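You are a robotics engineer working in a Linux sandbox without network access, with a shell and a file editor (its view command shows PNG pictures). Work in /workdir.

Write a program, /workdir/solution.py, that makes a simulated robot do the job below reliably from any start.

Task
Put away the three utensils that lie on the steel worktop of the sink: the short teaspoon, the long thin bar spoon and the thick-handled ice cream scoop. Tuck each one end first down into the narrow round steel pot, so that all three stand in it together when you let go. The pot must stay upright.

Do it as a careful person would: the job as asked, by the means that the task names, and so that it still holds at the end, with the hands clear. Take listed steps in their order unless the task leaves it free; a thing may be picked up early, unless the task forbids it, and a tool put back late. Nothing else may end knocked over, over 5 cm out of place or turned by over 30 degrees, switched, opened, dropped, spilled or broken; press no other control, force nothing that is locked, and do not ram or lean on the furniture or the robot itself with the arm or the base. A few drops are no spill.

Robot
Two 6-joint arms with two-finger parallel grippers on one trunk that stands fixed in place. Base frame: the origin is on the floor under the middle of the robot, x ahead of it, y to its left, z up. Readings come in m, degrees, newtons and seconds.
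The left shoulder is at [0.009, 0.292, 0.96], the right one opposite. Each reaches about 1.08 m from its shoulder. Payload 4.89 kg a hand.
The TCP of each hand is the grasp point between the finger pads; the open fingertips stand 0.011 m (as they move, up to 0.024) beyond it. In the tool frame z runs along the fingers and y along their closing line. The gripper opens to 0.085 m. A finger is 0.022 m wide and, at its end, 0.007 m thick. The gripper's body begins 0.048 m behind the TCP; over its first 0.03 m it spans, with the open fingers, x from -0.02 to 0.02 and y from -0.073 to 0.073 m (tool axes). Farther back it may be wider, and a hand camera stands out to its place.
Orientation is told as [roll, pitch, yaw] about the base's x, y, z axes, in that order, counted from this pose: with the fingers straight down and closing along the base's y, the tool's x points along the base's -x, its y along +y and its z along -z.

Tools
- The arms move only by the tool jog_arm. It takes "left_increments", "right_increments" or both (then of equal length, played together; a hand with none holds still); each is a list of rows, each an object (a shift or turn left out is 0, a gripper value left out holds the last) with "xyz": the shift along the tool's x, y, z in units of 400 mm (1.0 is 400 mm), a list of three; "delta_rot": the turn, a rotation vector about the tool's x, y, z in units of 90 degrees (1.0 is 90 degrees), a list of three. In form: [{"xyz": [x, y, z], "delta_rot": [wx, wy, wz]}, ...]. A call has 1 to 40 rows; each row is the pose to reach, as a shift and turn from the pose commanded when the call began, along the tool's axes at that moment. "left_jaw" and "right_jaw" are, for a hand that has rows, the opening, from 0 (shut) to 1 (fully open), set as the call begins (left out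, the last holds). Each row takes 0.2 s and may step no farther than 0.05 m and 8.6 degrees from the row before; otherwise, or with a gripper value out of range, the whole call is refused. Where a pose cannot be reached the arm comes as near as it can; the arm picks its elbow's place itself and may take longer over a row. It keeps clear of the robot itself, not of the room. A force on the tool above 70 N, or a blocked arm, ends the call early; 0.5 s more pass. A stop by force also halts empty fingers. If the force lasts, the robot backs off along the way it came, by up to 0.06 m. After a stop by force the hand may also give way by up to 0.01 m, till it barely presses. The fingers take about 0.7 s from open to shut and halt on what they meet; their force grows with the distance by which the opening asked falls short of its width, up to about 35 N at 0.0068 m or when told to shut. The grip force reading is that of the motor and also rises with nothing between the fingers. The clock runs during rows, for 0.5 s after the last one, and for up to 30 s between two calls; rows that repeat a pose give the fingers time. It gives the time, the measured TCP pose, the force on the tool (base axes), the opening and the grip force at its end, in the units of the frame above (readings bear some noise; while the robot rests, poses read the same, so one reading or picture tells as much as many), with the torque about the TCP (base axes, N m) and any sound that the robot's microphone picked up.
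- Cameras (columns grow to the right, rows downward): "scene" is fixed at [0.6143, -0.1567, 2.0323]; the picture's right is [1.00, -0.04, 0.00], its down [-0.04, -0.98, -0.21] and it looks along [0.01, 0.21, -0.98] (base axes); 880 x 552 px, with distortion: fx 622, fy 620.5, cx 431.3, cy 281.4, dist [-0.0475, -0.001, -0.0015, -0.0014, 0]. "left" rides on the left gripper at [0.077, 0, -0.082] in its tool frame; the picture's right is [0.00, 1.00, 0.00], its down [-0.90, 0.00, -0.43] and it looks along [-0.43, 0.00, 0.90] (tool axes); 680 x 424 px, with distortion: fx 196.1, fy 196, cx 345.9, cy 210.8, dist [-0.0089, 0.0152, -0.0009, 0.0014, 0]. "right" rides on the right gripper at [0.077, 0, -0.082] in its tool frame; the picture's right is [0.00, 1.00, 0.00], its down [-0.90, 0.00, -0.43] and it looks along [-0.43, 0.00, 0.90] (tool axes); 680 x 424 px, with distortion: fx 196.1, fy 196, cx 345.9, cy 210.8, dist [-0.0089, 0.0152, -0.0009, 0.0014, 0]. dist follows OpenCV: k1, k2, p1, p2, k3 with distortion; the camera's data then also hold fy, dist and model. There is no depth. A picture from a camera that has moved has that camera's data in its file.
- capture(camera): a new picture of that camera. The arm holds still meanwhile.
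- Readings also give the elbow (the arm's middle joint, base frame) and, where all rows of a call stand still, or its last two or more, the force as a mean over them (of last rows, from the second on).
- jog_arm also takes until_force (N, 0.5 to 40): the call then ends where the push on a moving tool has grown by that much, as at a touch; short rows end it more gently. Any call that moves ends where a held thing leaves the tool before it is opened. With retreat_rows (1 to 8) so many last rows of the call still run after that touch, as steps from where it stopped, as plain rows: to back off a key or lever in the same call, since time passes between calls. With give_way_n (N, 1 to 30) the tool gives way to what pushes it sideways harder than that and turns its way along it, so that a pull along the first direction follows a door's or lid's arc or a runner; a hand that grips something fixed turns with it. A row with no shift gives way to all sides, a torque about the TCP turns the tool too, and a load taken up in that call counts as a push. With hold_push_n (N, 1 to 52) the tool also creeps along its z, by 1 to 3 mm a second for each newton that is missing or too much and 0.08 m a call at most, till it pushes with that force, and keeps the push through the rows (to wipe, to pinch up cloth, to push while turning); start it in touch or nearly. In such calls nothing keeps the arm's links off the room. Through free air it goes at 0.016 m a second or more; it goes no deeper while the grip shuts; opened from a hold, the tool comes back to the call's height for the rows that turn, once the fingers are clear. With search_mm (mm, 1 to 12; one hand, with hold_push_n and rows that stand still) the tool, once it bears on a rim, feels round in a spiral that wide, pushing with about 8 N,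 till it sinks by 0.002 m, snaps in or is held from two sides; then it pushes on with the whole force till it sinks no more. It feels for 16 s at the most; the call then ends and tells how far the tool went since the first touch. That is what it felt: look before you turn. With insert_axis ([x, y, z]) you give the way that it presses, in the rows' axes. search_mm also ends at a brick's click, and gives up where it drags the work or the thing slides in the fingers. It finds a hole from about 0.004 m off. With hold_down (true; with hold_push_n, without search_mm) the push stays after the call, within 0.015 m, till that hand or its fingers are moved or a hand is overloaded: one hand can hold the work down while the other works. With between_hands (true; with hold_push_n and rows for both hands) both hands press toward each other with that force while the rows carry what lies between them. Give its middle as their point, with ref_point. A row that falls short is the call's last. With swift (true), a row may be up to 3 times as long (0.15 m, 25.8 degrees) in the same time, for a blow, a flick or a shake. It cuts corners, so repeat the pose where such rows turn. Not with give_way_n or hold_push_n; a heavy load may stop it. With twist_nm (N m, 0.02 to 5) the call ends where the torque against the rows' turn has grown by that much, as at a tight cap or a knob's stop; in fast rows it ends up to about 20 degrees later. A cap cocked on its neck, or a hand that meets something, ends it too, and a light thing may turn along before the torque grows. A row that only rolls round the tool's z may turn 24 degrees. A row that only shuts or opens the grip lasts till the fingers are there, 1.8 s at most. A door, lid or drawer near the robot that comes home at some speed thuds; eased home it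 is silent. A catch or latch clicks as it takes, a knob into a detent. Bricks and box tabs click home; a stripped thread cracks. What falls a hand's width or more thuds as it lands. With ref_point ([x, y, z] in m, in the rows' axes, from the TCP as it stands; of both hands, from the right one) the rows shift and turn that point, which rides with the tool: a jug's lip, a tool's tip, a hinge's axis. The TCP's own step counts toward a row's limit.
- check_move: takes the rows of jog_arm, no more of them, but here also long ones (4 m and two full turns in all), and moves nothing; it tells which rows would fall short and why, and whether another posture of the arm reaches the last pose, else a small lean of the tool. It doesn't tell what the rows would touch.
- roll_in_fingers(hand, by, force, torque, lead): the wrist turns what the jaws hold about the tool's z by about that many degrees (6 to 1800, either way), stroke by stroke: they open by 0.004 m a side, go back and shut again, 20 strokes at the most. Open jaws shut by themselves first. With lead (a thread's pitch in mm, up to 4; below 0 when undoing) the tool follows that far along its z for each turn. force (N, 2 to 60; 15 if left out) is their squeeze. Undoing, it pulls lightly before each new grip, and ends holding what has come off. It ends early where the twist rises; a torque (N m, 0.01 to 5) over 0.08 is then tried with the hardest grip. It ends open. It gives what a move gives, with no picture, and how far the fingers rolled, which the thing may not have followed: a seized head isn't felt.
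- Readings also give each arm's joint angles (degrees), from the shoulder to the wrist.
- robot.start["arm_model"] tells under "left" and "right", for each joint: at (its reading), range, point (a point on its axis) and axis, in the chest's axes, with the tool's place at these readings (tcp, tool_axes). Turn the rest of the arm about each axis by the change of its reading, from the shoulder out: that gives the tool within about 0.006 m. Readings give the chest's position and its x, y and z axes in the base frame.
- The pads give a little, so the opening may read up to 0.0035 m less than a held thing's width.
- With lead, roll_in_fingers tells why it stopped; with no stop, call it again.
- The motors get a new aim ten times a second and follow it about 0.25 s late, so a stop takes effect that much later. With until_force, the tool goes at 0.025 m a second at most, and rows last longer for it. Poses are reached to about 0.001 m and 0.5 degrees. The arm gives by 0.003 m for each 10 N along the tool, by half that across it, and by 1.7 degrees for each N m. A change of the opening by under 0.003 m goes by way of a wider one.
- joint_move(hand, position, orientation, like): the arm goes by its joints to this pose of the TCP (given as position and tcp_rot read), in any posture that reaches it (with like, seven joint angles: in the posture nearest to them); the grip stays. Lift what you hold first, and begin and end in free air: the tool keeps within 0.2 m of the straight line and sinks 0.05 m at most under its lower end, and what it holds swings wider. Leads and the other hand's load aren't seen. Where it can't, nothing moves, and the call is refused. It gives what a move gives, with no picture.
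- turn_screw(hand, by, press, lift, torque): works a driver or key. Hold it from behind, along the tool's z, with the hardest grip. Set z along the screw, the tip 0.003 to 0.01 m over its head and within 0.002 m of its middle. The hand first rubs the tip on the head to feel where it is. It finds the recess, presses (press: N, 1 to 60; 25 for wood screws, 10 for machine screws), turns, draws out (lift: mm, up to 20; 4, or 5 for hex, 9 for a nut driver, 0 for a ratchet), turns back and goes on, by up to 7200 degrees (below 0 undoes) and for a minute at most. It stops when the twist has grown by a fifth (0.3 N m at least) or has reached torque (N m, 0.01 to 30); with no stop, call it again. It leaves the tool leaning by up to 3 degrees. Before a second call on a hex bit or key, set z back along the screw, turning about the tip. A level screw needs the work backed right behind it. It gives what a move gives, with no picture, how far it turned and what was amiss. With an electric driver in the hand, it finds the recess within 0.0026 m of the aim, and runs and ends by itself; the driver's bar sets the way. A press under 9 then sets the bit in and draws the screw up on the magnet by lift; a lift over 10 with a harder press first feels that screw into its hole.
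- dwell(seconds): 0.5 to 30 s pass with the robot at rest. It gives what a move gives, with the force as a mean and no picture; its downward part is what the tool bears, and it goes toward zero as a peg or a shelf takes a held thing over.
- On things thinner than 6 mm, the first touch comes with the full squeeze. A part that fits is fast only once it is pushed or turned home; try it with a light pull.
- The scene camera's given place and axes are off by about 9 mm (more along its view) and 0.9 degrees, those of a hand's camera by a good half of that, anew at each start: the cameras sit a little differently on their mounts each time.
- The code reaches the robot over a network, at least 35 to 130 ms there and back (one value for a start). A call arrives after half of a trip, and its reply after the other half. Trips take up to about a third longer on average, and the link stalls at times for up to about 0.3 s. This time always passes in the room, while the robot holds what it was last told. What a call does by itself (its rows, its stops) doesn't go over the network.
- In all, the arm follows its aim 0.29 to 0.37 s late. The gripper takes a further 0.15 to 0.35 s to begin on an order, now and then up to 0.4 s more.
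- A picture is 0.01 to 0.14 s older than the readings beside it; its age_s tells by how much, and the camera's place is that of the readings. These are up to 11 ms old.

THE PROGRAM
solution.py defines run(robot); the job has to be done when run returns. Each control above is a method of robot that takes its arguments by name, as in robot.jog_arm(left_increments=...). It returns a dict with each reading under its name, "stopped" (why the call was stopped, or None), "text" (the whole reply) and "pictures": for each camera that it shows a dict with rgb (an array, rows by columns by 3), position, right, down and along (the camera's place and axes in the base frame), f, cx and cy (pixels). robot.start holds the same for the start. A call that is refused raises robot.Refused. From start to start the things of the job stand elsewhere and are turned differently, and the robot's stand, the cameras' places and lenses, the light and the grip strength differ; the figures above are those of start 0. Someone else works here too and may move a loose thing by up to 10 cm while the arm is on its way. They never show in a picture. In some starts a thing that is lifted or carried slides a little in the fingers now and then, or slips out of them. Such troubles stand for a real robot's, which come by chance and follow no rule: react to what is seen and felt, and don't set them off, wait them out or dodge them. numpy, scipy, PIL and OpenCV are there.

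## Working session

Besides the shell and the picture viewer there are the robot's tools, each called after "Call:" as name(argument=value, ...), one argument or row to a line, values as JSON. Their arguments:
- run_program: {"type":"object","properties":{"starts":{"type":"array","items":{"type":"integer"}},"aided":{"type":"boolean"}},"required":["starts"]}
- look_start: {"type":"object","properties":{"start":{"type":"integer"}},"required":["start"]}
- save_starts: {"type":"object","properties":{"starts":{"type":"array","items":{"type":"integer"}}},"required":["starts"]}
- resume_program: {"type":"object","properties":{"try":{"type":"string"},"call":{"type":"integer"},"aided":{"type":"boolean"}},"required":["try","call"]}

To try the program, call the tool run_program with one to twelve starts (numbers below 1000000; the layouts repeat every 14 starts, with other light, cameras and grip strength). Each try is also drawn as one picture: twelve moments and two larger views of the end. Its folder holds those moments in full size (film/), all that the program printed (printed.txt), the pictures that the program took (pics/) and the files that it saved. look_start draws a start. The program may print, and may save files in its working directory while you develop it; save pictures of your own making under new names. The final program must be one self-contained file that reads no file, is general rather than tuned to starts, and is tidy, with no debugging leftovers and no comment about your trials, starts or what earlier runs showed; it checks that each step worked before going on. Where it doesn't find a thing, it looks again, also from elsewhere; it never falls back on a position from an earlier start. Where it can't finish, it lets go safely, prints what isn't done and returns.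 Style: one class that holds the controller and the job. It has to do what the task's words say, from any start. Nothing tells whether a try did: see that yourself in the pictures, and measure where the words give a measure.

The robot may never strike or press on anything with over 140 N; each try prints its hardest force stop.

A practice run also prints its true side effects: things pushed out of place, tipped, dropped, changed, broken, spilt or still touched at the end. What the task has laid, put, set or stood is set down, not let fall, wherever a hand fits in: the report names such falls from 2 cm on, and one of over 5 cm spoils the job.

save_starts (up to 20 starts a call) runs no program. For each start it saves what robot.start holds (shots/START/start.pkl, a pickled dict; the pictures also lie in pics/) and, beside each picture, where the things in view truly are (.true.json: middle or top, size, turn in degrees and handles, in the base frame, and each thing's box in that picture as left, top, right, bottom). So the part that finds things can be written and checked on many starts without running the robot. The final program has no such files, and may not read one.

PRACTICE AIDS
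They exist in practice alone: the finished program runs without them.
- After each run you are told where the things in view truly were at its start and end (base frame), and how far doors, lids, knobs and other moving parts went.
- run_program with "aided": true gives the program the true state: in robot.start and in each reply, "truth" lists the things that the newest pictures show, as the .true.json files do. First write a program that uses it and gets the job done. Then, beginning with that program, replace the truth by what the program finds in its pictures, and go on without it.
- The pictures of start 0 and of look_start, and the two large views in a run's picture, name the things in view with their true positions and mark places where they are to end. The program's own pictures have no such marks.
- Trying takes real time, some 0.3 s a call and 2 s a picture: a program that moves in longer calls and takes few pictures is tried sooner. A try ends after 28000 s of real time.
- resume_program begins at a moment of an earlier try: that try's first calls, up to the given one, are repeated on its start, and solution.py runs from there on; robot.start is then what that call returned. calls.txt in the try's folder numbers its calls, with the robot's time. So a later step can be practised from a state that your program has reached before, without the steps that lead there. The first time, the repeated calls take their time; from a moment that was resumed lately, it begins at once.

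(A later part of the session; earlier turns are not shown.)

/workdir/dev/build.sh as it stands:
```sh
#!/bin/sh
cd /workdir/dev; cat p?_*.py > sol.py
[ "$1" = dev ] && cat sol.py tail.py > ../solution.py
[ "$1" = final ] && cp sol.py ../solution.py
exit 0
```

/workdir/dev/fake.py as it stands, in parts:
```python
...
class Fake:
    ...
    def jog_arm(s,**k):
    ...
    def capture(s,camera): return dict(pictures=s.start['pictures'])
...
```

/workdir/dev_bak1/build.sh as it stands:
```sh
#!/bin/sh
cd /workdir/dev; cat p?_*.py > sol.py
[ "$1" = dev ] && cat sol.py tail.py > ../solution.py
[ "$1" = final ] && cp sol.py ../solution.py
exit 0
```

Call:
run_program(
  starts=[0,12,5],
  aided=true,
)

```text
start 0: the program ran to its end; ended at 161 s after 59 calls; force stops 0; side effects: none; picture: runs/015_start0/film.png
truly, at the start (base frame, m): ice cream scoop middle [0.874, -0.265, 0.923], turned -179.0 degrees; steel spoon pot middle [0.846, -0.108, 0.96], turned -103.0 degrees; teaspoon middle [0.753, 0.303, 0.917], turned 127.0 degrees; bar spoon middle [0.738, -0.04, 0.914], turned 104.0 degrees
truly, at the end (base frame, m): ice cream scoop middle [0.874, -0.265, 0.923], turned -179.0 degrees; steel spoon pot middle [0.846, -0.108, 0.96], turned -103.0 degrees; teaspoon middle [0.818, 0.175, 0.918], turned 87.0 degrees; bar spoon middle [0.738, -0.04, 0.914], turned 104.0 degrees
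truly, parts that move: spray bottle trigger turns from 0 (shut) to 20 (open) degrees: -0 at the start, -0 to -0 on the way, -0 at the end; top sink unit drawer slides from 0 (shut) to 475 (open) mm: 0 at the start, 0 to 0 on the way, 0 at the end; second sink unit drawer slides from 0 (shut) to 475 (open) mm: 0 at the start, 0 to 0 on the way, 0 at the end
eady p:l d[11,-20,0] e35 | i:l d[11,-22,0] a0 e35 | b:l d[12,-20,-1] a2 e35 | t:l d[13,-21,0] a1 e35 ['p0.84/0.64', 'i0.90/0.50', 'b0.71/0.47', 't0.87/0.57']
  obs000 [3] t=16.5 right p:l d[0,0,0] e3 | i:l d[0,-1,0] a0 e4  i0.06/0.70 p0.05/0.88
CHECKED p:l d[0,0,0] e3 | i:l d[0,-1,0] a0 e4 truth pot [0.846, -0.108, 0.96]
  obs001 [5] t=22.1 right t:l d[0,-1,0] a1 e3  t0.52/0.89
PICK teaspoon left (0.047, 0, False) cost 0.0 t=22.1
  obs002 [8] t=38.5 left t:l d[0,1,0] a0 e2  t0.77
  obs003 [10] t=40.5 left t:l d[0,1,0] a0 e2  t0.78
  width 0.0284
  plan cost 0.1 lean 17 dir -51 tool az -7 el 16 v [-25, 5, -9, -14, -6, 3] foot z 0.015
    [16] t=54.8 left rows 25 pos [0.7671, 0.2601, 1.0198] F [0.2, -0.6, -0.7] gap 0.0001 :: stopped in row 9 (left hand): the held thing left the tool; the commanded pose is now the measured one 
UNLOAD [16] foot [-65. 258.  81.]
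the teaspoon slipped out
  obs004 [19] t=59.4 left p:l d[-1,1,0] e3 | i:l d[0,-1,0] a0 e4  i0.63 b0.31/0.41 p0.83
CHECKED p:l d[-1,1,0] e3 | i:l d[0,-1,0] a0 e4 truth pot [0.846, -0.108, 0.96]
  obs005 [21] t=65.8 left t:l d[4,-4,-1] a3 e22  t0.71/0.71
  obs006 [23] t=69.0 left t:l d[3,1,-1] a3 e2  t0.69/0.71
PICK teaspoon left (0.047, 0, True) cost 0.0 t=69.0
  obs007 [26] t=81.9 left t:l d[-1,3,-1] a3 e3  t0.79
  obs008 [28] t=83.9 left t:l d[-2,4,-1] a3 e3  t0.65
  width 0.0283
  plan cost 0.1 lean 20 dir 59 tool az 12 el 18 v [-15, -6, 0, 21, 7, 13] foot z 0.015
    [34] t=97.8 left rows 27 pos [0.7491, 0.2414, 1.0229] F [0.0, 1.0, -1.0] gap 0.0 :: stopped in row 8 (left hand): the held thing left the tool; the commanded pose is now the measured one 
UNLOAD [34] foot [-68. 241.  81.]
the teaspoon slipped out
  obs009 [37] t=103.3 left p:l d[-2,0,0] e3 | i:l d[0,-1,0] a0 e4 | b:l d[-1,1,-1] a1 e3  i0.56 b0.28/0.85 p0.88
CHECKED p:l d[-2,0,0] e3 | i:l d[0,-1,0] a0 e4 | b:l d[-1,1,-1] a1 e3 truth pot [0.846, -0.108, 0.96]
  obs010 [39] t=109.6 left t:l d[2,-5,-1] a3 e22  t0.80/0.37
  obs011 [41] t=112.7 left t:l d[0,-3,-1] a4 e2  b0.26 t0.72/0.74
PICK teaspoon left (0.047, 0, False) cost 0.0 t=112.7
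  obs012 [44] t=127.9 left t:l d[2,-2,-1] a3 e2  t0.68
  obs013 [46] t=130.0 left t:l d[3,-6,-1] a4 e2  t0.65
  width 0.0285
LAY DOWN
UNLOAD [56] foot [-30. 211.   2.]
Not done: the ice cream scoop is not in the pot.
Not done: the bar spoon is not in the pot.
Not done: the teaspoon is not in the pot.
END t 161.0 cpu 42 {'pot': 'lying', 'ice cream scoop': 'lying', 'bar spoon': 'lying', 'teaspoon': 'lying'}

start 12: the program ran to its end; ended at 80 s after 23 calls; force stops 0; side effects: none; picture: runs/015_start12/film.png
truly, at the start (base frame, m): ice cream scoop middle [0.792, -0.261, 0.923], turned -121.0 degrees; steel spoon pot middle [0.667, 0.118, 0.96], turned -27.0 degrees; teaspoon middle [0.717, 0.282, 0.917], turned 155.0 degrees; bar spoon middle [0.664, -0.14, 0.914], turned 89.0 degrees
truly, at the end (base frame, m): ice cream scoop middle [0.792, -0.261, 0.923], turned -121.0 degrees; steel spoon pot middle [0.667, 0.118, 0.96], turned -27.0 degrees; teaspoon middle [0.661, 0.116, 0.974], turned -131.0 degrees; bar spoon middle [0.664, -0.14, 0.914], turned 89.0 degrees
truly, parts that move: top sink unit drawer slides from 0 (shut) to 475 (open) mm: 0 at the start, 0 to 0 on the way, 0 at the end; tap lever turns from 0 (shut) to 40 (open) degrees: 0 at the start, 0 to 0 on the way, 0 at the end; tap spout turns from 0 (shut) to 60 (open) degrees: 0 at the start, 0 to 0 on the way, 0 at the end
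ready p:l d[-22,-3,0] e35 | i:l d[-24,-6,0] a1 e35 | b:l d[-24,-2,-1] a1 e35 | t:l d[-20,-3,0] a2 e35 ['p0.83/0.31', 'i0.61/0.44', 'b0.75/0.45', 't0.98/0.43']
  obs000 [3] t=16.1 left p:l d[0,0,0] e3 | b:l d[3,2,-1] a2 e6 | t:l d[1,-2,0] a1 e5  b0.22/0.52 t0.16/0.68 p0.07/0.82
CHECKED p:l d[0,0,0] e3 | b:l d[3,2,-1] a2 e6 | t:l d[1,-2,0] a1 e5 truth pot [0.667, 0.118, 0.96]
PICK teaspoon left (0.047, 0, False) cost 0.0 t=16.1
  obs001 [5] t=27.6 left t:l d[0,0,0] a1 e2  t0.73
  obs002 [7] t=29.7 left t:l d[-1,0,0] a1 e2  t0.74
  width 0.0286
  plan cost 0.1 lean 18 dir -43 tool az -43 el 22 v [-12, 13, 9, -6, -5, 11] foot z 0.015
UNLOAD in pot [14] foot [ -6.  11. 145.]
the teaspoon slipped out
  obs003 [17] t=56.2 left p:l d[0,-1,0] e4  i0.13/0.43 b0.24 p0.69
  obs004 [19] t=61.6 left p:l d[0,0,0] e4  p0.74
    fit000 standing tea 0.39 [0.41, 0.23] d[0,8,12] a6 
  obs005 [22] t=73.7 left t:s d[0,8,12] a6 az-138 el66  t0.38/0.44
CHECKED t:s d[0,8,12] a6 az-138 el66 truth pot [0.667, 0.118, 0.96]
Not done: the ice cream scoop is not in the pot.
Not done: the bar spoon is not in the pot.
END t 80.3 cpu 25 {'pot': 'lying', 'ice cream scoop': 'lying', 'bar spoon': 'lying', 'teaspoon': 'standing'}

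start 5: the program ran to its end; ended at 128 s after 44 calls; force stops 0; side effects: none; picture: runs/015_start5/film.png
truly, at the start (base frame, m): ice cream scoop middle [0.731, -0.155, 0.923], turned -91.0 degrees; steel spoon pot middle [0.792, 0.165, 0.96], turned 55.0 degrees; teaspoon middle [0.669, 0.309, 0.917], turned -23.0 degrees; bar spoon middle [0.657, 0.039, 0.914], turned 86.0 degrees
truly, at the end (base frame, m): ice cream scoop middle [0.731, -0.155, 0.923], turned -91.0 degrees; steel spoon pot middle [0.792, 0.165, 0.96], turned 55.0 degrees; teaspoon middle [0.799, 0.163, 0.976], turned 51.0 degrees; bar spoon middle [0.657, 0.039, 0.914], turned 86.0 degrees
truly, parts that move: spray bottle trigger turns from 0 (shut) to 20 (open) degrees: -0 at the start, -0 to -0 on the way, -0 at the end; top sink unit drawer slides from 0 (shut) to 475 (open) mm: 0 at the start, 0 to 0 on the way, 0 at the end; second sink unit drawer slides from 0 (shut) to 475 (open) mm: 0 at the start, 0 to 0 on the way, 0 at the end
ready p:l d[-2,-19,0] e35 | i:l d[1,-20,0] a2 e35 | b:l d[-2,-19,-1] a1 e35 | t:l d[0,-20,0] a1 e35 ['p0.88/0.28', 'i0.79/0.79', 'b0.99/0.40', 't0.86/0.86']
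  obs000 [3] t=17.2 left p:l d[1,0,0] e4 | t:l d[11,1,0] a15 e5  t0.23/0.48 p0.03/0.87
CHECKED p:l d[1,0,0] e4 | t:l d[11,1,0] a15 e5 truth pot [0.792, 0.165, 0.96]
PICK teaspoon left (0.047, 0, False) cost 0.0 t=17.2
  obs001 [5] t=25.4 left t:l d[1,-1,0] a1 e22  b0.12/0.37 t0.14/0.66
the teaspoon lies otherwise than planned for
  obs002 [7] t=31.0 left t:l d[1,-2,0] a0 e2  t0.66/0.66
PICK teaspoon left (0.047, 0, True) cost 0.0 t=31.0
  obs003 [10] t=43.6 left b:l d[3,5,-1] a2 e6 | t:l d[1,-2,0] a0 e2  b0.31/0.65 t0.54/0.55
  obs004 [12] t=49.0 left b:l d[4,8,-1] a1 e7 | t:l d[0,0,0] a1 e3  b0.46 t0.62
  width 0.0283
  plan cost 0.1 lean 20 dir 31 tool az 30 el 24 v [-15, -18, 10, -3, -8, 2] foot z 0.015
  obs005 [22] t=78.4 right p:l d[1,0,0] e4 | b:l d[4,2,-1] a2 e4  p0.91 b0.40
    fit000 held tea 0.68 [0.68, 0.56] d[2,1,-1] a3 [1, 0, 1, 2, 0, -2] taken d[-1,0,-1] a1
  plan cost 0.0 lean 15 dir 44 tool az 27 el 21 v [-4, -21, 14, -5, -8, 7] foot z 0.012
  obs006 [25] t=80.7 right p:l d[1,0,0] e4 | b:l d[-1,4,-1] a1 e5 | t:h d[2,1,-1] a3  p0.91 b0.52
    fit001 held tea 0.56 [0.51, 0.51] d[2,2,-2] a1 [0, 0, 0, 2, 0, 1] taken d[0,1,-1] a2
UNLOAD in pot [30] foot [ -4. -22.  13.]
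  obs007 [41] t=115.1 right p:l d[0,-1,0] e4 | b:l d[1,1,-1] a1 e4  b0.94 p0.77
  obs008 [43] t=117.5 right p:l d[0,-1,0] e4 | i:l d[4,2,0] a2 e6 | b:l d[1,3,-1] a1 e5  i0.14/0.67 b0.87 p0.77
    fit002 standing tea 0.65 [0.6, 0.54] d[-2,-4,8] a4 
CHECKED p:l d[0,-1,0] e4 | i:l d[4,2,0] a2 e6 | b:l d[1,3,-1] a1 e5 | t:s d[-2,-4,8] a4 az48 el62 truth pot [0.792, 0.165, 0.96]
Not done: the ice cream scoop is not in the pot.
Not done: the bar spoon is not in the pot.
END t 128.1 cpu 37 {'pot': 'lying', 'ice cream scoop': 'lying', 'bar spoon': 'lying', 'teaspoon': 'standing'}
```

```bash
cd /workdir/dev; cp ../dev_bak2/p1_shapes.py .; ./build.sh none; cat > rel.py <<'E'
# writes a release experiment as solution.py:  rel.py PITCH STEPS LOWER_MM
import sys
pitch,steps,lower=float(sys.argv[1]),int(sys.argv[2]),float(sys.argv[3])
open('/workdir/solution.py','w').write(f'''
import numpy as np
from scipy.spatial.transform import Rotation
def show(robot,tag,cam='right'):
    r=robot.capture(camera=cam); t=r['truth']; t=t['things'] if isinstance(t,dict) else t
    T={{x['name']:x for x in t}}; p=np.array(T['steel spoon pot']['centre'])-[0,0,.05]; s=tag
    for k,L in (('teaspoon',.066),):
        if k in T:
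            c,h=np.array(T[k]['centre']),np.array(T[k]['handles'][0]); a=(c-h)/np.linalg.norm(c-h)
            s+=f" | {{k[:3]}} c {{np.round((c-p)*1000)}} foot {{np.round((c-L*a-p)*1000)}} yaw {{T[k]['yaw']}} tilt {{T[k]['tilt']}}"
    print(s,p)
def run(robot):
    R=Rotation.from_euler('xyz',robot.start['left_tcp_rot'],degrees=True).as_matrix()@np.diag([-1.,1,-1])
    z=R[:,2]; ax=np.cross(z,[0,0,1]); ax/=np.linalg.norm(ax); turn=R.T@ax*{pitch}/90; sh=R.T@[0,0,-{lower}/400]
    r=robot.jog_arm(left_increments=[{{'xyz':(sh*min(i,8)/8).tolist(),'delta_rot':(turn*min(i,8)/8).tolist()}} for i in range(1,10)],until_force=3)
    print(r['stopped'],r['left_position'],r['left_tcp_rot'])
    show(robot,'start')
    for gap in np.linspace(0.006,0.038,{steps}+1)[1:]:
        r=robot.jog_arm(left_increments=[{{}}],left_jaw=gap/0.085)
        show(robot,f"{{gap:.4f}} {{r['left_finger_gap']}}")
''')
E
python rel.py 0 1 0
```

```text
(no output)
```

Call:
resume_program(
  try="013_start13",
  call=104,
  aided=true,
)

```text
start 13: the program ran to its end; ended at 328 s after 4 calls; force stops 0; side effects: none; picture: runs/016_start13/film.png
truly, at the start (base frame, m): ice cream scoop middle [0.875, 0.022, 0.923], turned -32.0 degrees; steel spoon pot middle [0.995, 0.19, 0.96], turned -114.0 degrees; teaspoon middle [0.661, 0.256, 0.917], turned 63.0 degrees; bar spoon middle [0.697, 0.025, 0.914], turned 78.0 degrees
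truly, at the end (base frame, m): ice cream scoop middle [1.015, 0.187, 0.999], turned 1.0 degrees; steel spoon pot middle [0.995, 0.19, 0.96], turned -114.0 degrees; teaspoon middle [0.996, 0.198, 0.996], turned -22.0 degrees; bar spoon middle [1.036, 0.21, 1.042], turned 5.0 degrees; spray bottle trigger middle [0.988, -0.168, 1.135], turned to -0.0 degrees (shut 0.0, open 20.0); spray bottle middle [1.0, -0.203, 1.045], turned -70.0 degrees
truly, parts that move: spray bottle trigger turns from 0 (shut) to 20 (open) degrees: -0 at the start, -0 to -0 on the way, -0 at the end
None [0.9818, 0.2173, 1.0424] [6.4, -74.2, -47.0]
start | tea c [ -1.  18. 120.] foot [-14.  28.  56.] yaw -49.0 tilt 75 [0.995 0.19  0.91 ]
0.0380 0.0383 | tea c [ 1.  8. 86.] foot [-23.  18.  25.] yaw -22.0 tilt 87 [0.995 0.19  0.91 ]
```

```bash
cd /workdir/dev; python rel.py 12 6 0
```

```text
(no output)
```

Call:
resume_program(
  try="013_start13",
  call=104,
  aided=true,
)

```text
start 13: the program ran to its end; ended at 334 s after 14 calls; force stops 0; side effects: none; picture: runs/017_start13/film.png
truly, at the start (base frame, m): ice cream scoop middle [0.875, 0.022, 0.923], turned -32.0 degrees; steel spoon pot middle [0.995, 0.19, 0.96], turned -114.0 degrees; teaspoon middle [0.661, 0.256, 0.917], turned 63.0 degrees; bar spoon middle [0.697, 0.025, 0.914], turned 78.0 degrees
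truly, at the end (base frame, m): ice cream scoop middle [1.015, 0.187, 0.999], turned 2.0 degrees; steel spoon pot middle [0.995, 0.19, 0.96], turned -114.0 degrees; teaspoon middle [0.996, 0.201, 0.993], turned -28.0 degrees; bar spoon middle [1.036, 0.209, 1.043], turned 5.0 degrees; spray bottle trigger middle [0.988, -0.168, 1.135], turned to -0.0 degrees (shut 0.0, open 20.0); spray bottle middle [1.0, -0.203, 1.045], turned -70.0 degrees
truly, parts that move: spray bottle trigger turns from 0 (shut) to 20 (open) degrees: -0 at the start, -0 to -0 on the way, -0 at the end
stopped in row 9 (left hand): the arm was blocked (forearm on something outside); the commanded pose is now the measured one [0.9807, 0.2157, 1.0554] [31.2, -84.3, -71.8]
start | tea c [ -1.  15. 136.] foot [-1. 18. 70.] yaw -79.0 tilt 86 [0.995 0.19  0.91 ]
0.0113 0.0107 | tea c [ -5.  15. 128.] foot [-22.  25.  65.] yaw -36.0 tilt 72 [0.995 0.19  0.91 ]
0.0167 0.0168 | tea c [ -4.  14. 126.] foot [-20.  27.  63.] yaw -42.0 tilt 72 [0.995 0.19  0.91 ]
0.0220 0.0221 | tea c [ 1. 11. 83.] foot [-20.  21.  21.] yaw -28.0 tilt 84 [0.995 0.19  0.91 ]
0.0273 0.0271 | tea c [ 1. 11. 83.] foot [-20.  21.  21.] yaw -28.0 tilt 84 [0.995 0.19  0.91 ]
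0.0327 0.0333 | tea c [ 1. 11. 83.] foot [-20.  21.  21.] yaw -28.0 tilt 84 [0.995 0.19  0.91 ]
0.0380 0.0378 | tea c [ 1. 11. 83.] foot [-20.  21.  21.] yaw -28.0 tilt 84 [0.995 0.19  0.91 ]
```

```bash
cd /workdir/dev; ls; cat build.sh; ./build.sh dev; wc -l p*.py ../solution.py
```

```text
base.py
build.sh
cal.py
cal2.py
e1.py
e2.py
e3.py
e4.py
e5.py
e6.py
ed.py
fake.py
fe.py
kin.py
kin_only.py
lyeval.py
lyflip.py
lyparts.py
lyshow.py
ob.py
old_p1.txt
old_p2.txt
old_p3.txt
p0_head.py
p1_shapes.py
p2_vision.py
p3_arm.py
p4_job.py
pr.sh
rel.py
replay.py
sol.py
t1.py
t10.py
t11.py
t12.py
t13.py
t14.py
t2.py
t20.py
t21.py
t22.py
t23.py
t24.py
t25.py
t26.py
t27.py
t28.py
t29.py
t3.py
t4.py
t5.py
t6.py
t7.py
t8.py
t9.py
tail.py
tr.py
vis0.py
#!/bin/sh
cd /workdir/dev; cat p?_*.py > sol.py
[ "$1" = dev ] && cat sol.py tail.py > ../solution.py
[ "$1" = final ] && cp sol.py ../solution.py
exit 0
    97 p0_head.py
   144 p1_shapes.py
   296 p2_vision.py
   314 p3_arm.py
   659 p4_job.py
  1609 ../solution.py
  3119 total
```

```bash
cd /workdir/dev; cat p0_head.py p1_shapes.py
```

```text
"""Stands a teaspoon, an ice cream scoop and a bar spoon in a steel pot, handle first."""
import itertools
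from contextlib import suppress
from types import SimpleNamespace as Record

import cv2
import numpy as np
from scipy.ndimage import maximum_filter
from scipy.sparse.csgraph import shortest_path
from scipy.spatial.distance import cdist
from scipy.spatial.transform import Rotation

EX, EY, EZ = np.eye(3)
DEG = np.pi / 180
FINGERS_DOWN = np.diag([-1.0, 1.0, -1.0])
HANDS = ("left", "right")
OTHER = {"left": "right", "right": "left"}
HAND_CAMERA = np.array([0.077, 0, -0.082])
FULL_GAP = 0.085
PLAY = 0.02  # what the fingers open beyond a thing's width

WORKTOP = 0.91
BACK_WALL = 1.19
WORK_CENTRE, WORK_REACH = np.array([0.84, 0.08, WORKTOP]), (0.30, 0.52)  # where things are sought
TAP_ZONE = (np.array([1.12, 0.74, 0.0]), 0.2, 1.3)  # an upright cylinder that the arms stay out of
BOTTLE_RADIUS, BOTTLE_HEIGHT = 0.085, 0.29
POT_RADIUS, POT_BORE, POT_HEIGHT, POT_FLOOR = 0.036, 0.034, 0.1, 0.004


# ---------------------------------------------------------------- geometry
# A pose is a 4 x 4 matrix; the functions here also take stacks of them.

def unit(v):
    return v / np.maximum(np.linalg.norm(v, axis=-1, keepdims=True), 1e-9)


def dot(u, v):
    return (u * v).sum(-1)


def heading(angle):
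    angle = np.asarray(angle, float)
    return np.stack([np.cos(angle), np.sin(angle), 0 * angle], -1)


def azimuth(v):
    return np.arctan2(v[..., 1], v[..., 0])


def pose(position=(0, 0, 0), axes=np.eye(3)):
    position, axes = np.asarray(position, float), np.asarray(axes, float)
    T = np.zeros(np.broadcast_shapes(position.shape[:-1], axes.shape[:-2]) + (4, 4))
    T[..., :3, :3], T[..., :3, 3], T[..., 3, 3] = axes, position, 1
    return T


def turned(vector, about=(0, 0, 0)):
    """The turn by a rotation vector about a point."""
    vector, about = np.asarray(vector, float), np.asarray(about, float)
    R = Rotation.from_rotvec(vector.reshape(-1, 3)).as_matrix().reshape(vector.shape + (3,))
    return pose(about - (R @ about[..., None])[..., 0], R)


def axes_from(x, z):
    """Axes with this x, and z as near to the given one as can be."""
    x, z = np.broadcast_arrays(unit(x), z)
    y = unit(np.cross(z, x))
    return np.stack([x, y, np.cross(x, y)], -1)


def place(T):
    return T[..., :3, 3]


def carry(T, points):
    """Points (n, 3) of the frame T in the frame that T is given in."""
    return points @ np.swapaxes(T[..., :3, :3], -1, -2) + T[..., None, :3, 3]


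def flat_distance(p, q):
    return np.linalg.norm((p - q)[..., :2], axis=-1)


def lying(x, y, yaw):
    """The pose of a thing that rests on the worktop."""
    x, y, yaw = np.broadcast_arrays(x, y, yaw)
    return pose(np.stack([x, y, 0 * x + WORKTOP], -1), axes_from(heading(yaw), EZ))


def laid_flat(T):
    return lying(*place(T)[:2], azimuth(T[:3, 0]))


def grid(*values):
    return np.array(list(itertools.product(*values)), float)


# ---------------------------------------------------------------- shapes
# A utensil's frame: origin under its middle as it lies, x toward the bowl, z up. An outline is a
# set of short strokes; each end of one is (x, y, z, ahead, aside), the last two being offsets at
# right angles to the line of sight, which give the contour of a round part from any side.

def strokes(corners, step):
    corners = np.array(corners, float)
    flat = corners[:, :3] + np.pad(corners[:, 3:], ((0, 0), (0, 1)))
    run = np.r_[0, np.cumsum(np.linalg.norm(np.diff(flat, axis=0), axis=1))]
    marks = np.linspace(0, run[-1], max(1, round(run[-1] / step)) + 1)
    points = np.stack([np.interp(marks, run, column) for column in corners.T], -1)
    return np.stack([points[:-1], points[1:]], 1)


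def mirrored(half):
    return np.concatenate([half, half[:, ::-1] * [1, -1, 1, 1, -1]])


def flat_part(profile_mm, step=0.003):
    """From rows of (x, half width, height)."""
    return mirrored(strokes(np.pad(np.array(profile_mm) / 1000, ((0, 0), (0, 2))), step))


def round_part(profile_mm, height_mm, step=0.003, domed=False):
    """From rows of (x, radius); a dome closes it at the first row."""
    x, radius = profile_mm[0]
    dome = [(x, 0, height_mm, -radius * np.cos(t), radius * np.sin(t)) for t in np.linspace(0, 1.3, 5 * domed)]
    side = [(x, 0, height_mm, 0, radius) for x, radius in profile_mm]
    return mirrored(strokes(np.array(dome + side) / 1000, step))


def circle(x_mm, radius_mm, height_mm):
    angles = np.linspace(np.pi, 0, 25)
    return flat_part([(x_mm + radius_mm * np.cos(t), radius_mm * np.sin(t), height_mm) for t in angles])


def widened(outline, by):
    run = unit(np.diff(outline[..., :2] + outline[..., 3:], axis=1))
    return outline + by * np.pad(run[..., ::-1] * [-1, 1], ((0, 0), (0, 0), (3, 0)))


def shape(name, parts, weights=(1,), halo=(0.006, 0.009, 0.012, 0.015)):
    """An outline in parts that are judged one by one, with a halo where no such edges should run.

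    Strokes on the axis stand for a twisted rod, which glitters.
    """
    thing = Record(name=name, outline=np.concatenate(parts), weights=np.array(weights) / sum(weights),
                   part=np.concatenate([[i] * len(part) for i, part in enumerate(parts)]))
    thing.twisted = ~thing.outline[..., [1, 4]].any((1, 2))
    thing.halo = Record(outline=np.concatenate([widened(thing.outline, by) for by in halo]), weights=thing.weights,
                        part=np.tile(thing.part, len(halo)), twisted=np.tile(thing.twisted, len(halo)))
    return thing


def utensil(thing, balls_mm, side_balls_mm=(), **handling):
    """Adds a chain of balls (x, height, radius) that fill the thing, with pairs (x, y, height, radius)
    beside it where it is wide and flat, and its spine: a frame at its foot, the first of the balls."""
    corners = np.array(balls_mm) / 1000
    x = np.linspace(corners[0, 0], corners[-1, 0], round((corners[-1, 0] - corners[0, 0]) / 0.007) + 1)
    chain = np.stack([x, 0 * x, *(np.interp(x, corners[:, 0], corners[:, i]) for i in (1, 2))], -1)
    beside = np.reshape(side_balls_mm, (-1, 4)) / 1000
    balls = np.vstack([chain, beside, beside * [1, -1, 1, 1]])
    thing.balls, thing.radii, thing.ends = balls[:, :3], balls[:, 3], chain[[0, -1], :3]
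    thing.spine = pose(thing.balls[0], axes_from(thing.balls[14] - thing.balls[0], EZ))
    vars(thing).update(handling)
    return thing


# Handling. grips: (x, height, width) of the places to hold it by on its way into the pot; other_grips:
# further ones that do for shifting it; tilts, rolls: how far the hand may lean along and across it;
# release: the opening that sets it free in the pot; sink: how far it may slide down between the
# opening fingers, being too short to reach the pot's floor while they stay above the rim.
TEASPOON = utensil(
    shape("teaspoon",
          [flat_part([(24.7, 3.4, 12), (27.6, 7.3, 12), (32.5, 10.7, 12), (39.2, 13.2, 12), (46, 13.9, 12),
                      (53.8, 12.9, 12), (60.6, 10.3, 12), (66.4, 6.3, 12), (69.3, 2.9, 12), (70.3, 0, 12)]),
           flat_part([(-70, 0, 2), (-69, 2.8, 2), (-66, 4.3, 2), (-59, 4.5, 2), (-40, 4.1, 4), (-20, 3.1, 7),
                      (0, 2.1, 11), (15, 1.7, 13), (22, 2.2, 13)])], (1, 1)),
    [(-66, 2, 4), (-20, 6, 3), (18, 12, 3), (32, 9, 9), (45, 9, 13), (62, 11, 8)],
    grips=[(0.008, 0.012, 0.006)], other_grips=[(-0.025, 0.006, 0.008), (-0.052, 0.002, 0.009)],
    tilts=(0,), rolls=(0,), release=0.038, sink=0.04, shows_at=0.33)
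SCOOP = utensil(
    shape("ice cream scoop",
          [circle(70.5, 22.8, 22.5),
           round_part([(-83, 12.2), (-65, 13.1), (-45, 13.4), (-25, 13), (-5, 11), (10, 9.6), (25, 9.2),
                       (45, 9.2)], 13, domed=True)], (1, 1), halo=(0.012, 0.015, 0.018, 0.021)),
    [(-83, 13, 12), (-40, 13, 13), (15, 13, 9), (42, 13, 9), (71, 14, 26), (79, 16, 19)],
    grips=[(0.028, 0.013, 0.0185)], other_grips=[(0.0, 0.013, 0.022), (-0.03, 0.013, 0.026)],
    tilts=(12, 20, 4), rolls=(0, -14, 14), release=0.038, sink=0, shows_at=0.4)
BAR_SPOON = utensil(
    shape("bar spoon",
          [flat_part([(105.5, 3, 5), (106, 8, 5), (112, 10.8, 5), (122, 12, 5), (131, 10.5, 5), (139, 6.3, 5),
                      (145, 0, 5)]),
           round_part([(-120, 2.2), (103, 2.2)], 3.5, step=0.004),
           flat_part([(-145, 0, 3.5), (-144, 4, 3.5), (-141, 6.7, 3.5), (-136, 7.5, 3.5), (-129, 6, 3.5),
                      (-122, 2.5, 3.5)]),
           strokes([(-0.12, 0, 0.0035, 0, 0), (0.103, 0, 0.0035, 0, 0)], 0.002)], (1.5, 2, 0.7, 0)),
    [(-141, 3.5, 4), (-120, 3.5, 2.5), (100, 3.5, 2.5), (112, 4, 10), (124, 4, 12), (139, 4, 6)],
    [(-137, 3.7, 3.5, 3.8)],
    grips=[(0.055, 0.0035, 0.004), (0.02, 0.0035, 0.004)],
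    other_grips=[(-0.02, 0.0035, 0.004), (-0.06, 0.0035, 0.004), (0.085, 0.0035, 0.004)],
    tilts=(0,), rolls=(0,), release=0.03, sink=0, shows_at=0.3)
UTENSILS = (SCOOP, BAR_SPOON, TEASPOON)  # in the order in which they go in
POT = shape("pot", [np.concatenate([circle(0, radius, 100) for radius in (33.7, 33.7, 36.1)])],
            halo=(-0.015, -0.012, -0.009, -0.006, 0.006, 0.009))
POT.balls, POT.radii, POT.ends = np.outer((0.02, 0.045, 0.07, 0.095), EZ), np.full(4, 0.04), np.zeros((1, 3))


def pad_outline():
    """The edges of the two open finger pads that a hand's camera sees, in the tool frame."""
    near, far, inner, outer, tip, bevel, root = 0.0115, -0.0115, 0.0426, 0.0477, 0.011, 0.006, -0.026
    edges = [((near, inner, bevel), (near, inner, root)), ((near, outer, bevel), (near, outer, root)),
             ((far, inner, bevel), (far, inner, root)), ((0.6 * near, inner, tip), (0.6 * far, inner, tip)),
             ((near, inner, root), (far, inner, root)), ((near, inner, root), (near, outer, root))]
    return mirrored(np.concatenate([strokes(np.pad(edge, ((0, 0), (0, 2))), 0.0015) for edge in edges]))


PADS = shape("finger pads", [pad_outline()])


def standing(thing, foot, along, facing):
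    """The pose of a utensil with its handle's end at foot and its upper side turned toward facing."""
    return pose(foot, axes_from(along, facing)) @ np.linalg.inv(thing.spine)


def leaning(thing, pot, v):
    """Poses of a utensil that leans in the pot, which stands at the place pot.

    v holds the heading of its lean; the angles by which its foot is off the opposite side and it is
    rolled; and how far its foot and its stem are off the wall, and its foot off the floor.
    """
    lean, skew, roll, foot_in, stem_in, raised = v.T[:, :, None]
    foot = (pot - (POT_BORE - thing.radii[0] - foot_in) * heading((lean + skew)[:, 0])
            + (POT_FLOOR + thing.radii[0] + raised) * EZ)
    stem = pot + (POT_BORE - min(thing.radii[14], 0.008) - stem_in) * heading(lean[:, 0]) + POT_HEIGHT * EZ
    return standing(thing, foot, stem - foot, -heading((lean + roll)[:, 0]))


def fall_zone(thing, pot):
    """The centres and radii of balls that cover a utensil in the pot, whichever way it leans."""
    centres = carry(leaning(thing, pot, np.outer(np.arange(0, 360, 15) * DEG, np.eye(6)[0])), thing.balls[::3])
    return centres.reshape(-1, 3), np.tile(thing.radii[::3], len(centres))
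```

```bash
cd /workdir/dev; cat p2_vision.py
```

```text
# ---------------------------------------------------------------- vision
# Polished steel has no colour or brightness of its own, so things are found by the directions
# of the edges along their outlines.

def blurred(image, blur):
    return cv2.GaussianBlur(image, (0, 0), blur)


def edge_field(rgb, blur):
    """Per pixel the edge's doubled angle as a vector, long on a crisp edge of any contrast, and how it glitters."""
    light = blurred(np.log(rgb.astype(np.float32).mean(-1) + 20), blur)
    gx, gy = (cv2.Scharr(light, -1, dx, 1 - dx, scale=1 / 32) for dx in (1, 0))
    energy, spots = gx * gx + gy * gy, (light - blurred(light, 2.5 * blur)) ** 2
    scale = 0.5 * energy + 0.7 * blurred(energy, 2.5 * blur) + (0.014 / blur) ** 2
    glitter = spots / (0.5 * spots + 0.7 * blurred(spots, 5 * blur) + 0.014 ** 2) + energy / scale - 0.6
    return np.dstack([(gx * gx - gy * gy) / scale, 2 * gx * gy / scale, glitter])


def make_view(picture):
    axes = np.stack([picture[k] for k in ("right", "down", "along")], -1)
    rgb = np.asarray(picture["rgb"], np.uint8)
    edges = edge_field(rgb, 0.8)
    return Record(pose=pose(picture["position"], Rotation.from_matrix(axes).as_matrix()), rgb=rgb,
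                  focal=np.array([picture["f"], picture.get("fy", picture["f"])]),
                  centre=np.array([picture["cx"], picture["cy"]]), dist=picture.get("dist", np.zeros(5)),
                  clear=np.ones(rgb.shape[:2], np.float32), pot=None,
                  edges=edges, soft_edges=blurred(edges, 1.5))


def project(view, points):
    d = (points - place(view.pose)) @ view.pose[:3, :3]
    x, y = (np.clip(d[..., i] / np.maximum(d[..., 2], 1e-3), -2, 2) for i in (0, 1))
    k1, k2, p1, p2, k3 = view.dist
    r2 = x * x + y * y
    k = 1 + r2 * (k1 + r2 * (k2 + r2 * k3))
    return view.centre + view.focal * np.stack([x * k + 2 * p1 * x * y + p2 * (r2 + 2 * x * x),
                                                y * k + p1 * (r2 + 2 * y * y) + 2 * p2 * x * y], -1)


def sample(image, pixels):
    """Values at pixels (rows, columns, 2); 0 outside the picture."""
    return cv2.remap(image, pixels.astype(np.float32), None, cv2.INTER_LINEAR)


def contour(thing, T, eye):
    """The outline's strokes (poses, strokes, 2, 3) of a thing at the poses T, as seen from eye."""
    ends = thing.outline.reshape(-1, 5)
    points = carry(T, ends[:, :3])
    if ends[:, 3:].any():
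        sight = unit(points - eye)
        aside = unit(np.cross(T[:, None, :3, 0], sight))
        points = points + ends[:, 3:4] * np.cross(sight, aside) + ends[:, 4:5] * aside
    return points.reshape(len(T), -1, 2, 3)


def doubled(run):
    """What edge_field shows on an edge that runs this way."""
    x, y = np.moveaxis(unit(run), -1, 0)
    return np.stack([y * y - x * x, -2 * x * y], -1)


def behind_wall(points, eye, pot):
    """Which points in the pot its wall hides from eye."""
    rim = WORKTOP + POT_HEIGHT
    through = eye + (points - eye) * (rim - eye[2]) / np.minimum(points[..., 2:] - eye[2], -1e-3)
    return (points[..., 2] < rim) & (flat_distance(through, pot) > POT_BORE - 0.003)


def probe(view, thing, T, soft):
    """For each of the poses T and each stroke: how well it shows, whether it is in view, and its length in pixels."""
    points = contour(thing, T, place(view.pose))
    ends = project(view, points)
    middle, run = ends.mean(2), ends[:, :, 1] - ends[:, :, 0]
    clear = sample(view.clear, middle)
    if view.pot is not None:
        clear = clear * ~behind_wall(points[:, :, 0], place(view.pose), view.pot)
    field = sample(view.soft_edges if soft else view.edges, middle)
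    found = dot(field[..., :2], doubled(run))
    found = np.where(thing.twisted, 0.8 * (field[..., 2] - found), found)
    return np.maximum(found, -0.3), clear, np.linalg.norm(run, axis=-1)


def match(view, thing, T, soft=False):
    """How well each part's outline shows at each of the poses T, and how much of it is in view."""
    found, clear, _ = probe(view, thing, T, soft)
    share = np.eye(len(thing.weights))[thing.part]
    share /= share.sum(0)
    return (found * clear) @ share, clear @ share


def evidence(views, thing, T, soft=False):
    """How many pixels of the outline show, and how many are in view: (2, views, poses)."""
    counts = []
    for view in views:
        found, clear, length = probe(view, thing, T, soft)
        weight = clear * np.minimum(length * (1 + thing.twisted), 5)
        counts.append((dot(found, weight), weight.sum(1)))
    return np.swapaxes(counts, 0, 1)


def joint_merit(thing, found, seen):
    """A mean over the parts in view that is low where any one of them is missing, or little is in view."""
    weights = thing.weights * np.minimum(seen + 1e-6, 0.5) / 0.5
    mean = np.exp(dot(np.log(np.maximum(found / np.maximum(seen, 0.15), 0.03)), weights) / weights.sum(-1))
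    return mean * np.minimum(1, 0.15 + 1.2 * seen @ thing.weights)


def climb(merit, start, spread, rounds=5, draws=150):
    """Seeks the best parameters near start by drawing ever closer around the best so far."""
    rng = np.random.default_rng(0)
    best = mean = np.array(start, float)
    root = np.diag(np.array(spread, float))
    for _ in range(rounds):
        tries = np.vstack([best, mean, mean + rng.standard_normal((draws, len(best))) @ root])
        elite = tries[np.argsort(-merit(tries))[:draws // 10]]
        best, mean = elite[0], elite.mean(0)
        root = np.linalg.cholesky(np.atleast_2d(np.cov(elite.T)) + 0.15 * root.T @ root).T
    return best


def refine(merit, start, spread):
    """Fits parameters to pictures, first to blurred edges and then to sharp ones."""
    best = climb(lambda tries: merit(tries, True), start, spread, 4)
    return climb(lambda tries: merit(tries, False), best, np.array(spread) / 3, 5, 100)


def fit(view, thing, poses_of, start, spread, prior):
    """Fits a pose to one view; its score is how well all parts stand out from the clutter round them."""
    def merit(tries, soft):
        return match(view, thing, poses_of(tries), soft)[0] @ thing.weights - 0.004 * ((tries / prior) ** 2).sum(1)

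    best = refine(merit, start, spread)
    T = poses_of(best[None])
    (found,), (seen,) = match(view, thing, T)
    (clutter,), (around,) = match(view, thing.halo, T)
    found = found - seen * np.maximum(clutter, 0) / np.maximum(around, 0.3)
    return Record(values=best, pose=T[0], score=joint_merit(thing, found, seen))


def fit_in_space(views, weights, thing, poses_of, tries, spread, oddness, count):
    """Fits a pose to several views from the best few distinct tries, so as to account for the most edges.

    oddness tells for parameters how many pixels of outline it takes to make them credible.
    """
    def merit(values, soft):
        shown, seen = weights @ evidence(views, thing, poses_of(values), soft)
        return shown - (0.15 if soft else 0.25) * seen - oddness(values)

    merits, ends, fits = merit(tries, True), carry(poses_of(tries), thing.ends), []
    for _ in range(count):
        fits.append(refine(merit, tries[merits.argmax()], spread))
        merits[np.linalg.norm(ends - ends[merits.argmax()], axis=-1).max(1) < 0.012] = -np.inf
    best = fits[merit(np.array(fits), False).argmax()]
    T = poses_of(best[None])
    shown, seen = evidence(views, thing, T)[..., 0]
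    clutter, around = evidence(views, thing.halo, T)[..., 0]
    shown -= seen * np.maximum(clutter, 0) / (around + 1)
    return Record(values=best, pose=T[0], score=shown.sum() / (seen.sum() + 40), scores=shown / (seen + 40))


def top_view(view, centre, reach, height, step):
    """The pixels of a square of the level plane at this height, and the places that they show."""
    x, y = np.meshgrid(*(centre[i] + np.arange(-reach[i], reach[i], step) for i in (0, 1)))
    places = np.dstack([x, y, np.full_like(x, height)])
    return project(view, places), places


def fit_lying(view, thing, T):
    """Fits a thing at rest on the worktop near the pose T; it may seem a little nearer or farther than it is."""
    sight = carry(T, thing.outline[:, 0, :3]).mean(0) - place(view.pose)

    def poses_of(v):
        return pose(v[:, 3:] * sight) @ lying(*(v[:, :3] + [*place(T)[:2], azimuth(T[:3, 0])]).T)

    found = fit(view, thing, poses_of, np.zeros(4), [0.002, 0.002, 0.014, 0.01], [1, 1, 9, 0.008])
    found.pose = poses_of(found.values[None] * [1, 1, thing is not POT, 0])[0]
    return found


def search(view, thing, centre, reach, count=6):
    """The best fits of a thing at rest on the worktop within reach (x, y) of centre, best first.

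    Its bowl (the pot's rim) is sought all over a top view; the handle is then tried all round each find.
    """
    step, half = 0.002, 20
    bowl = Record(outline=thing.outline[thing.part == 0])
    middle = bowl.outline[..., :3].mean((0, 1))
    height = WORKTOP + middle[2]
    pixels, places = top_view(view, centre, np.add(reach, half * step + middle[0]), height, step / 2)
    clear = cv2.erode(sample(view.clear, pixels), np.ones((5, 5)))
    field = blurred(edge_field(sample(view.rgb, pixels), 1.1)[..., :2] * clear[..., None], 1.3)[::2, ::2]
    places = places[::2, ::2][half:-half, half:-half]
    answers = []
    for yaw in np.arange(0, 360, 360 if thing is POT or thing is SCOOP else 20) * DEG:
        ends = (bowl.outline[..., :3] - middle) @ turned(yaw * EZ)[:2, :3].T
        cell = np.rint(ends.mean(1) / step).astype(int) + half
        stencil = np.zeros((2 * half + 1, 2 * half + 1, 2), np.float32)
        np.add.at(stencil, (cell[:, 1], cell[:, 0]), doubled(ends[:, 1] - ends[:, 0]))
        answers.append(cv2.matchTemplate(field, stencil, cv2.TM_CCORR))
    straight = np.linalg.norm(blurred(field, 7), axis=-1)[half:-half, half:-half]
    answer = np.max(answers, 0) / len(bowl.outline) - 0.8 * straight
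    peaks = np.argwhere(answer == maximum_filter(answer, 4))
    yaws = np.arange(0, 360, 360 if thing is POT else 1.5) * DEG
    guesses = []
    for i, j in peaks[np.argsort(-answer[tuple(peaks.T)])[:15 * count]]:
        T = lying(*places[i, j, :2], yaws) @ pose(-middle[0] * EX)
        merit = joint_merit(thing, *match(view, thing, T, soft=True))
        for k in (merit.argmax(), (merit * (np.cos(yaws - yaws[merit.argmax()]) < 0.9)).argmax())[:len(yaws)]:
            if np.all(np.abs(place(T[k]) - centre)[:2] < reach):
                guesses.append((merit[k], T[k]))
    guesses.sort(key=lambda guess: -guess[0])
    return sorted((fit_lying(view, thing, T) for _, T in guesses[:count]), key=lambda found: -found.score)


def fit_standing(views, thing, T, pot):
    """The best fit of a utensil that was left at the pose T in the pot, which stands at the place pot."""
    def oddness(v):
        turns = v[:, 0] - azimuth(T[:3, 0]), v[:, 0] + v[:, 2] - azimuth(-T[:3, 2])
        return (8 * (1 - np.cos(turns)).sum(0) + 2 * v[:, 1] ** 2
                + ((v[:, 3:] / np.where(v[:, 3:] > 0, 0.006 + thing.sink / 4, 0.002)) ** 2).sum(1))

    propped = np.arange(0, thing.sink + 0.001, 0.014)  # a short one may rest on the others
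    tries = grid(np.arange(0, 360, 6) * DEG, np.arange(-100, 101, 25) * DEG, np.arange(0, 360, 45) * DEG,
                 [0], propped, propped[:2])
    spread = [0.06, 0.2, 0.3, 0.003, 0.003, 0.003]
    return fit_in_space(views, np.ones(len(views)), thing, lambda v: leaning(thing, pot, v), tries, spread, oddness, 6)


def orange_votes(view, places):
    """For places on the worktop, how well a spray bottle there would account for the orange in view."""
    hue, saturation, value = np.moveaxis(cv2.cvtColor(view.rgb, cv2.COLOR_RGB2HSV), -1, 0)
    orange = cv2.morphologyEx(((hue < 22) & (saturation > 165) & (value > 110)).astype(np.uint8),
                              cv2.MORPH_OPEN, np.ones((2, 2)))
    away = cv2.distanceTransform(1 - orange, cv2.DIST_L2, 3)
    votes = 0
    for height in (0.06, 0.22):
        points = places + height * EZ
        pixels = project(view, points)
        depth = (points - place(view.pose)) @ view.pose[:3, 2]
        miss = sample(np.minimum(away, 500), pixels) * depth / view.focal[0]
        votes = votes + np.exp(-(miss / 0.04) ** 2) * (sample(np.ones_like(away), pixels) > 0.99) * (depth > 0.05)
    return votes


def cover(view, centres, radii):
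    """Marks what these balls hide."""
    depths = (centres - place(view.pose)) @ view.pose[:3, 2]
    for pixel, depth, radius in zip(project(view, centres), depths, np.broadcast_to(radii, len(centres))):
        if depth > 0.03:
            cv2.circle(view.clear, tuple(np.rint(pixel).astype(int).tolist()), int(radius * view.focal[0] / depth) + 2, 0, -1)


def cover_fingers(view, tool, gap):
    """Marks what a hand hides from its own camera."""
    tip, half = fingertips(gap), gap / 2
    pad = grid((-0.012, 0.012), (half - 0.001, half + 0.011), (tip + 0.001, tip - 0.04))
    linkage = np.vstack([pad[1::2], [(0.012, 0.075, -0.035), (0.02, 0.075, -0.075), (0.02, 0.012, -0.075)]])
    palm = grid((-0.04, 0.04), (-0.04, 0.04), (-0.08,)).tolist() + grid((-0.02, 0.02), (-0.02, 0.02), (-0.05,)).tolist()
    for corners in (pad, pad * [1, -1, 1], linkage, linkage * [1, -1, 1], np.array(palm)):
        cv2.fillConvexPoly(view.clear, cv2.convexHull(np.rint(project(view, carry(tool, corners))).astype(np.int32)), 0)


def camera_mount(view, tool):
    """The true pose of a hand's camera in the tool frame, from where it sees the open finger pads."""
    given = np.linalg.inv(tool) @ view.pose

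    def poses_of(v):
        return view.pose @ np.linalg.inv(given @ pose(v[:, :3]) @ turned(v[:, 3:]))

    across = np.arange(-0.012, 0.013, 0.002)
    tries = grid(across, across, np.arange(-0.021, 0.022, 0.003), [0], [0], [0])
    start = tries[match(view, PADS, poses_of(tries), soft=True)[0][:, 0].argmax()]
    found = fit(view, PADS, poses_of, start, [0.001] * 3 + [0.004] * 3, np.array([0.004, 0.004, 0.007] + [0.007] * 3))
    return np.linalg.inv(found.pose) @ view.pose if match(view, PADS, found.pose[None])[0].item() > 0.5 else given


def fit_held(views, thing, T, tool, gap):
    """Fits a utensil that was taken at the pose T between the fingers, and may since have slid or swung.

    The first view is from the side. The second, by the hand's own camera, counts less: it looks along the swing.
    """
    pinch = (fingertips(gap) - 0.008) * EZ
    usual = np.array([0.003, 0.001, 0.002, 0.03, 0.008, 0.15])

    def poses_of(v):
        slid = pose(v[:, :3]) @ turned(v[:, 3:4] * EY + v[:, 4:5] * EZ, pinch)
        return tool @ slid @ np.linalg.inv(tool) @ T @ thing.spine @ turned(v[:, 5:] * EX) @ np.linalg.inv(thing.spine)

    def oddness(v):
        return 3 * np.log1p((v / usual) ** 2).sum(1) + ((v / usual) ** 2) @ [0.8, 4, 10, 0.1, 2, 0.3]

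    tries = grid(np.arange(-0.02, 0.021, 0.004), [0], (0, 0.002), np.arange(-30, 31, 0.5) * DEG, [0], [0])
    spread = [0.002, 0.001, 0.001, 0.012, 0.006, 0.15]
    return fit_in_space(views, np.array([1, 0.25]), thing, poses_of, tries, spread, oddness, 4)
```

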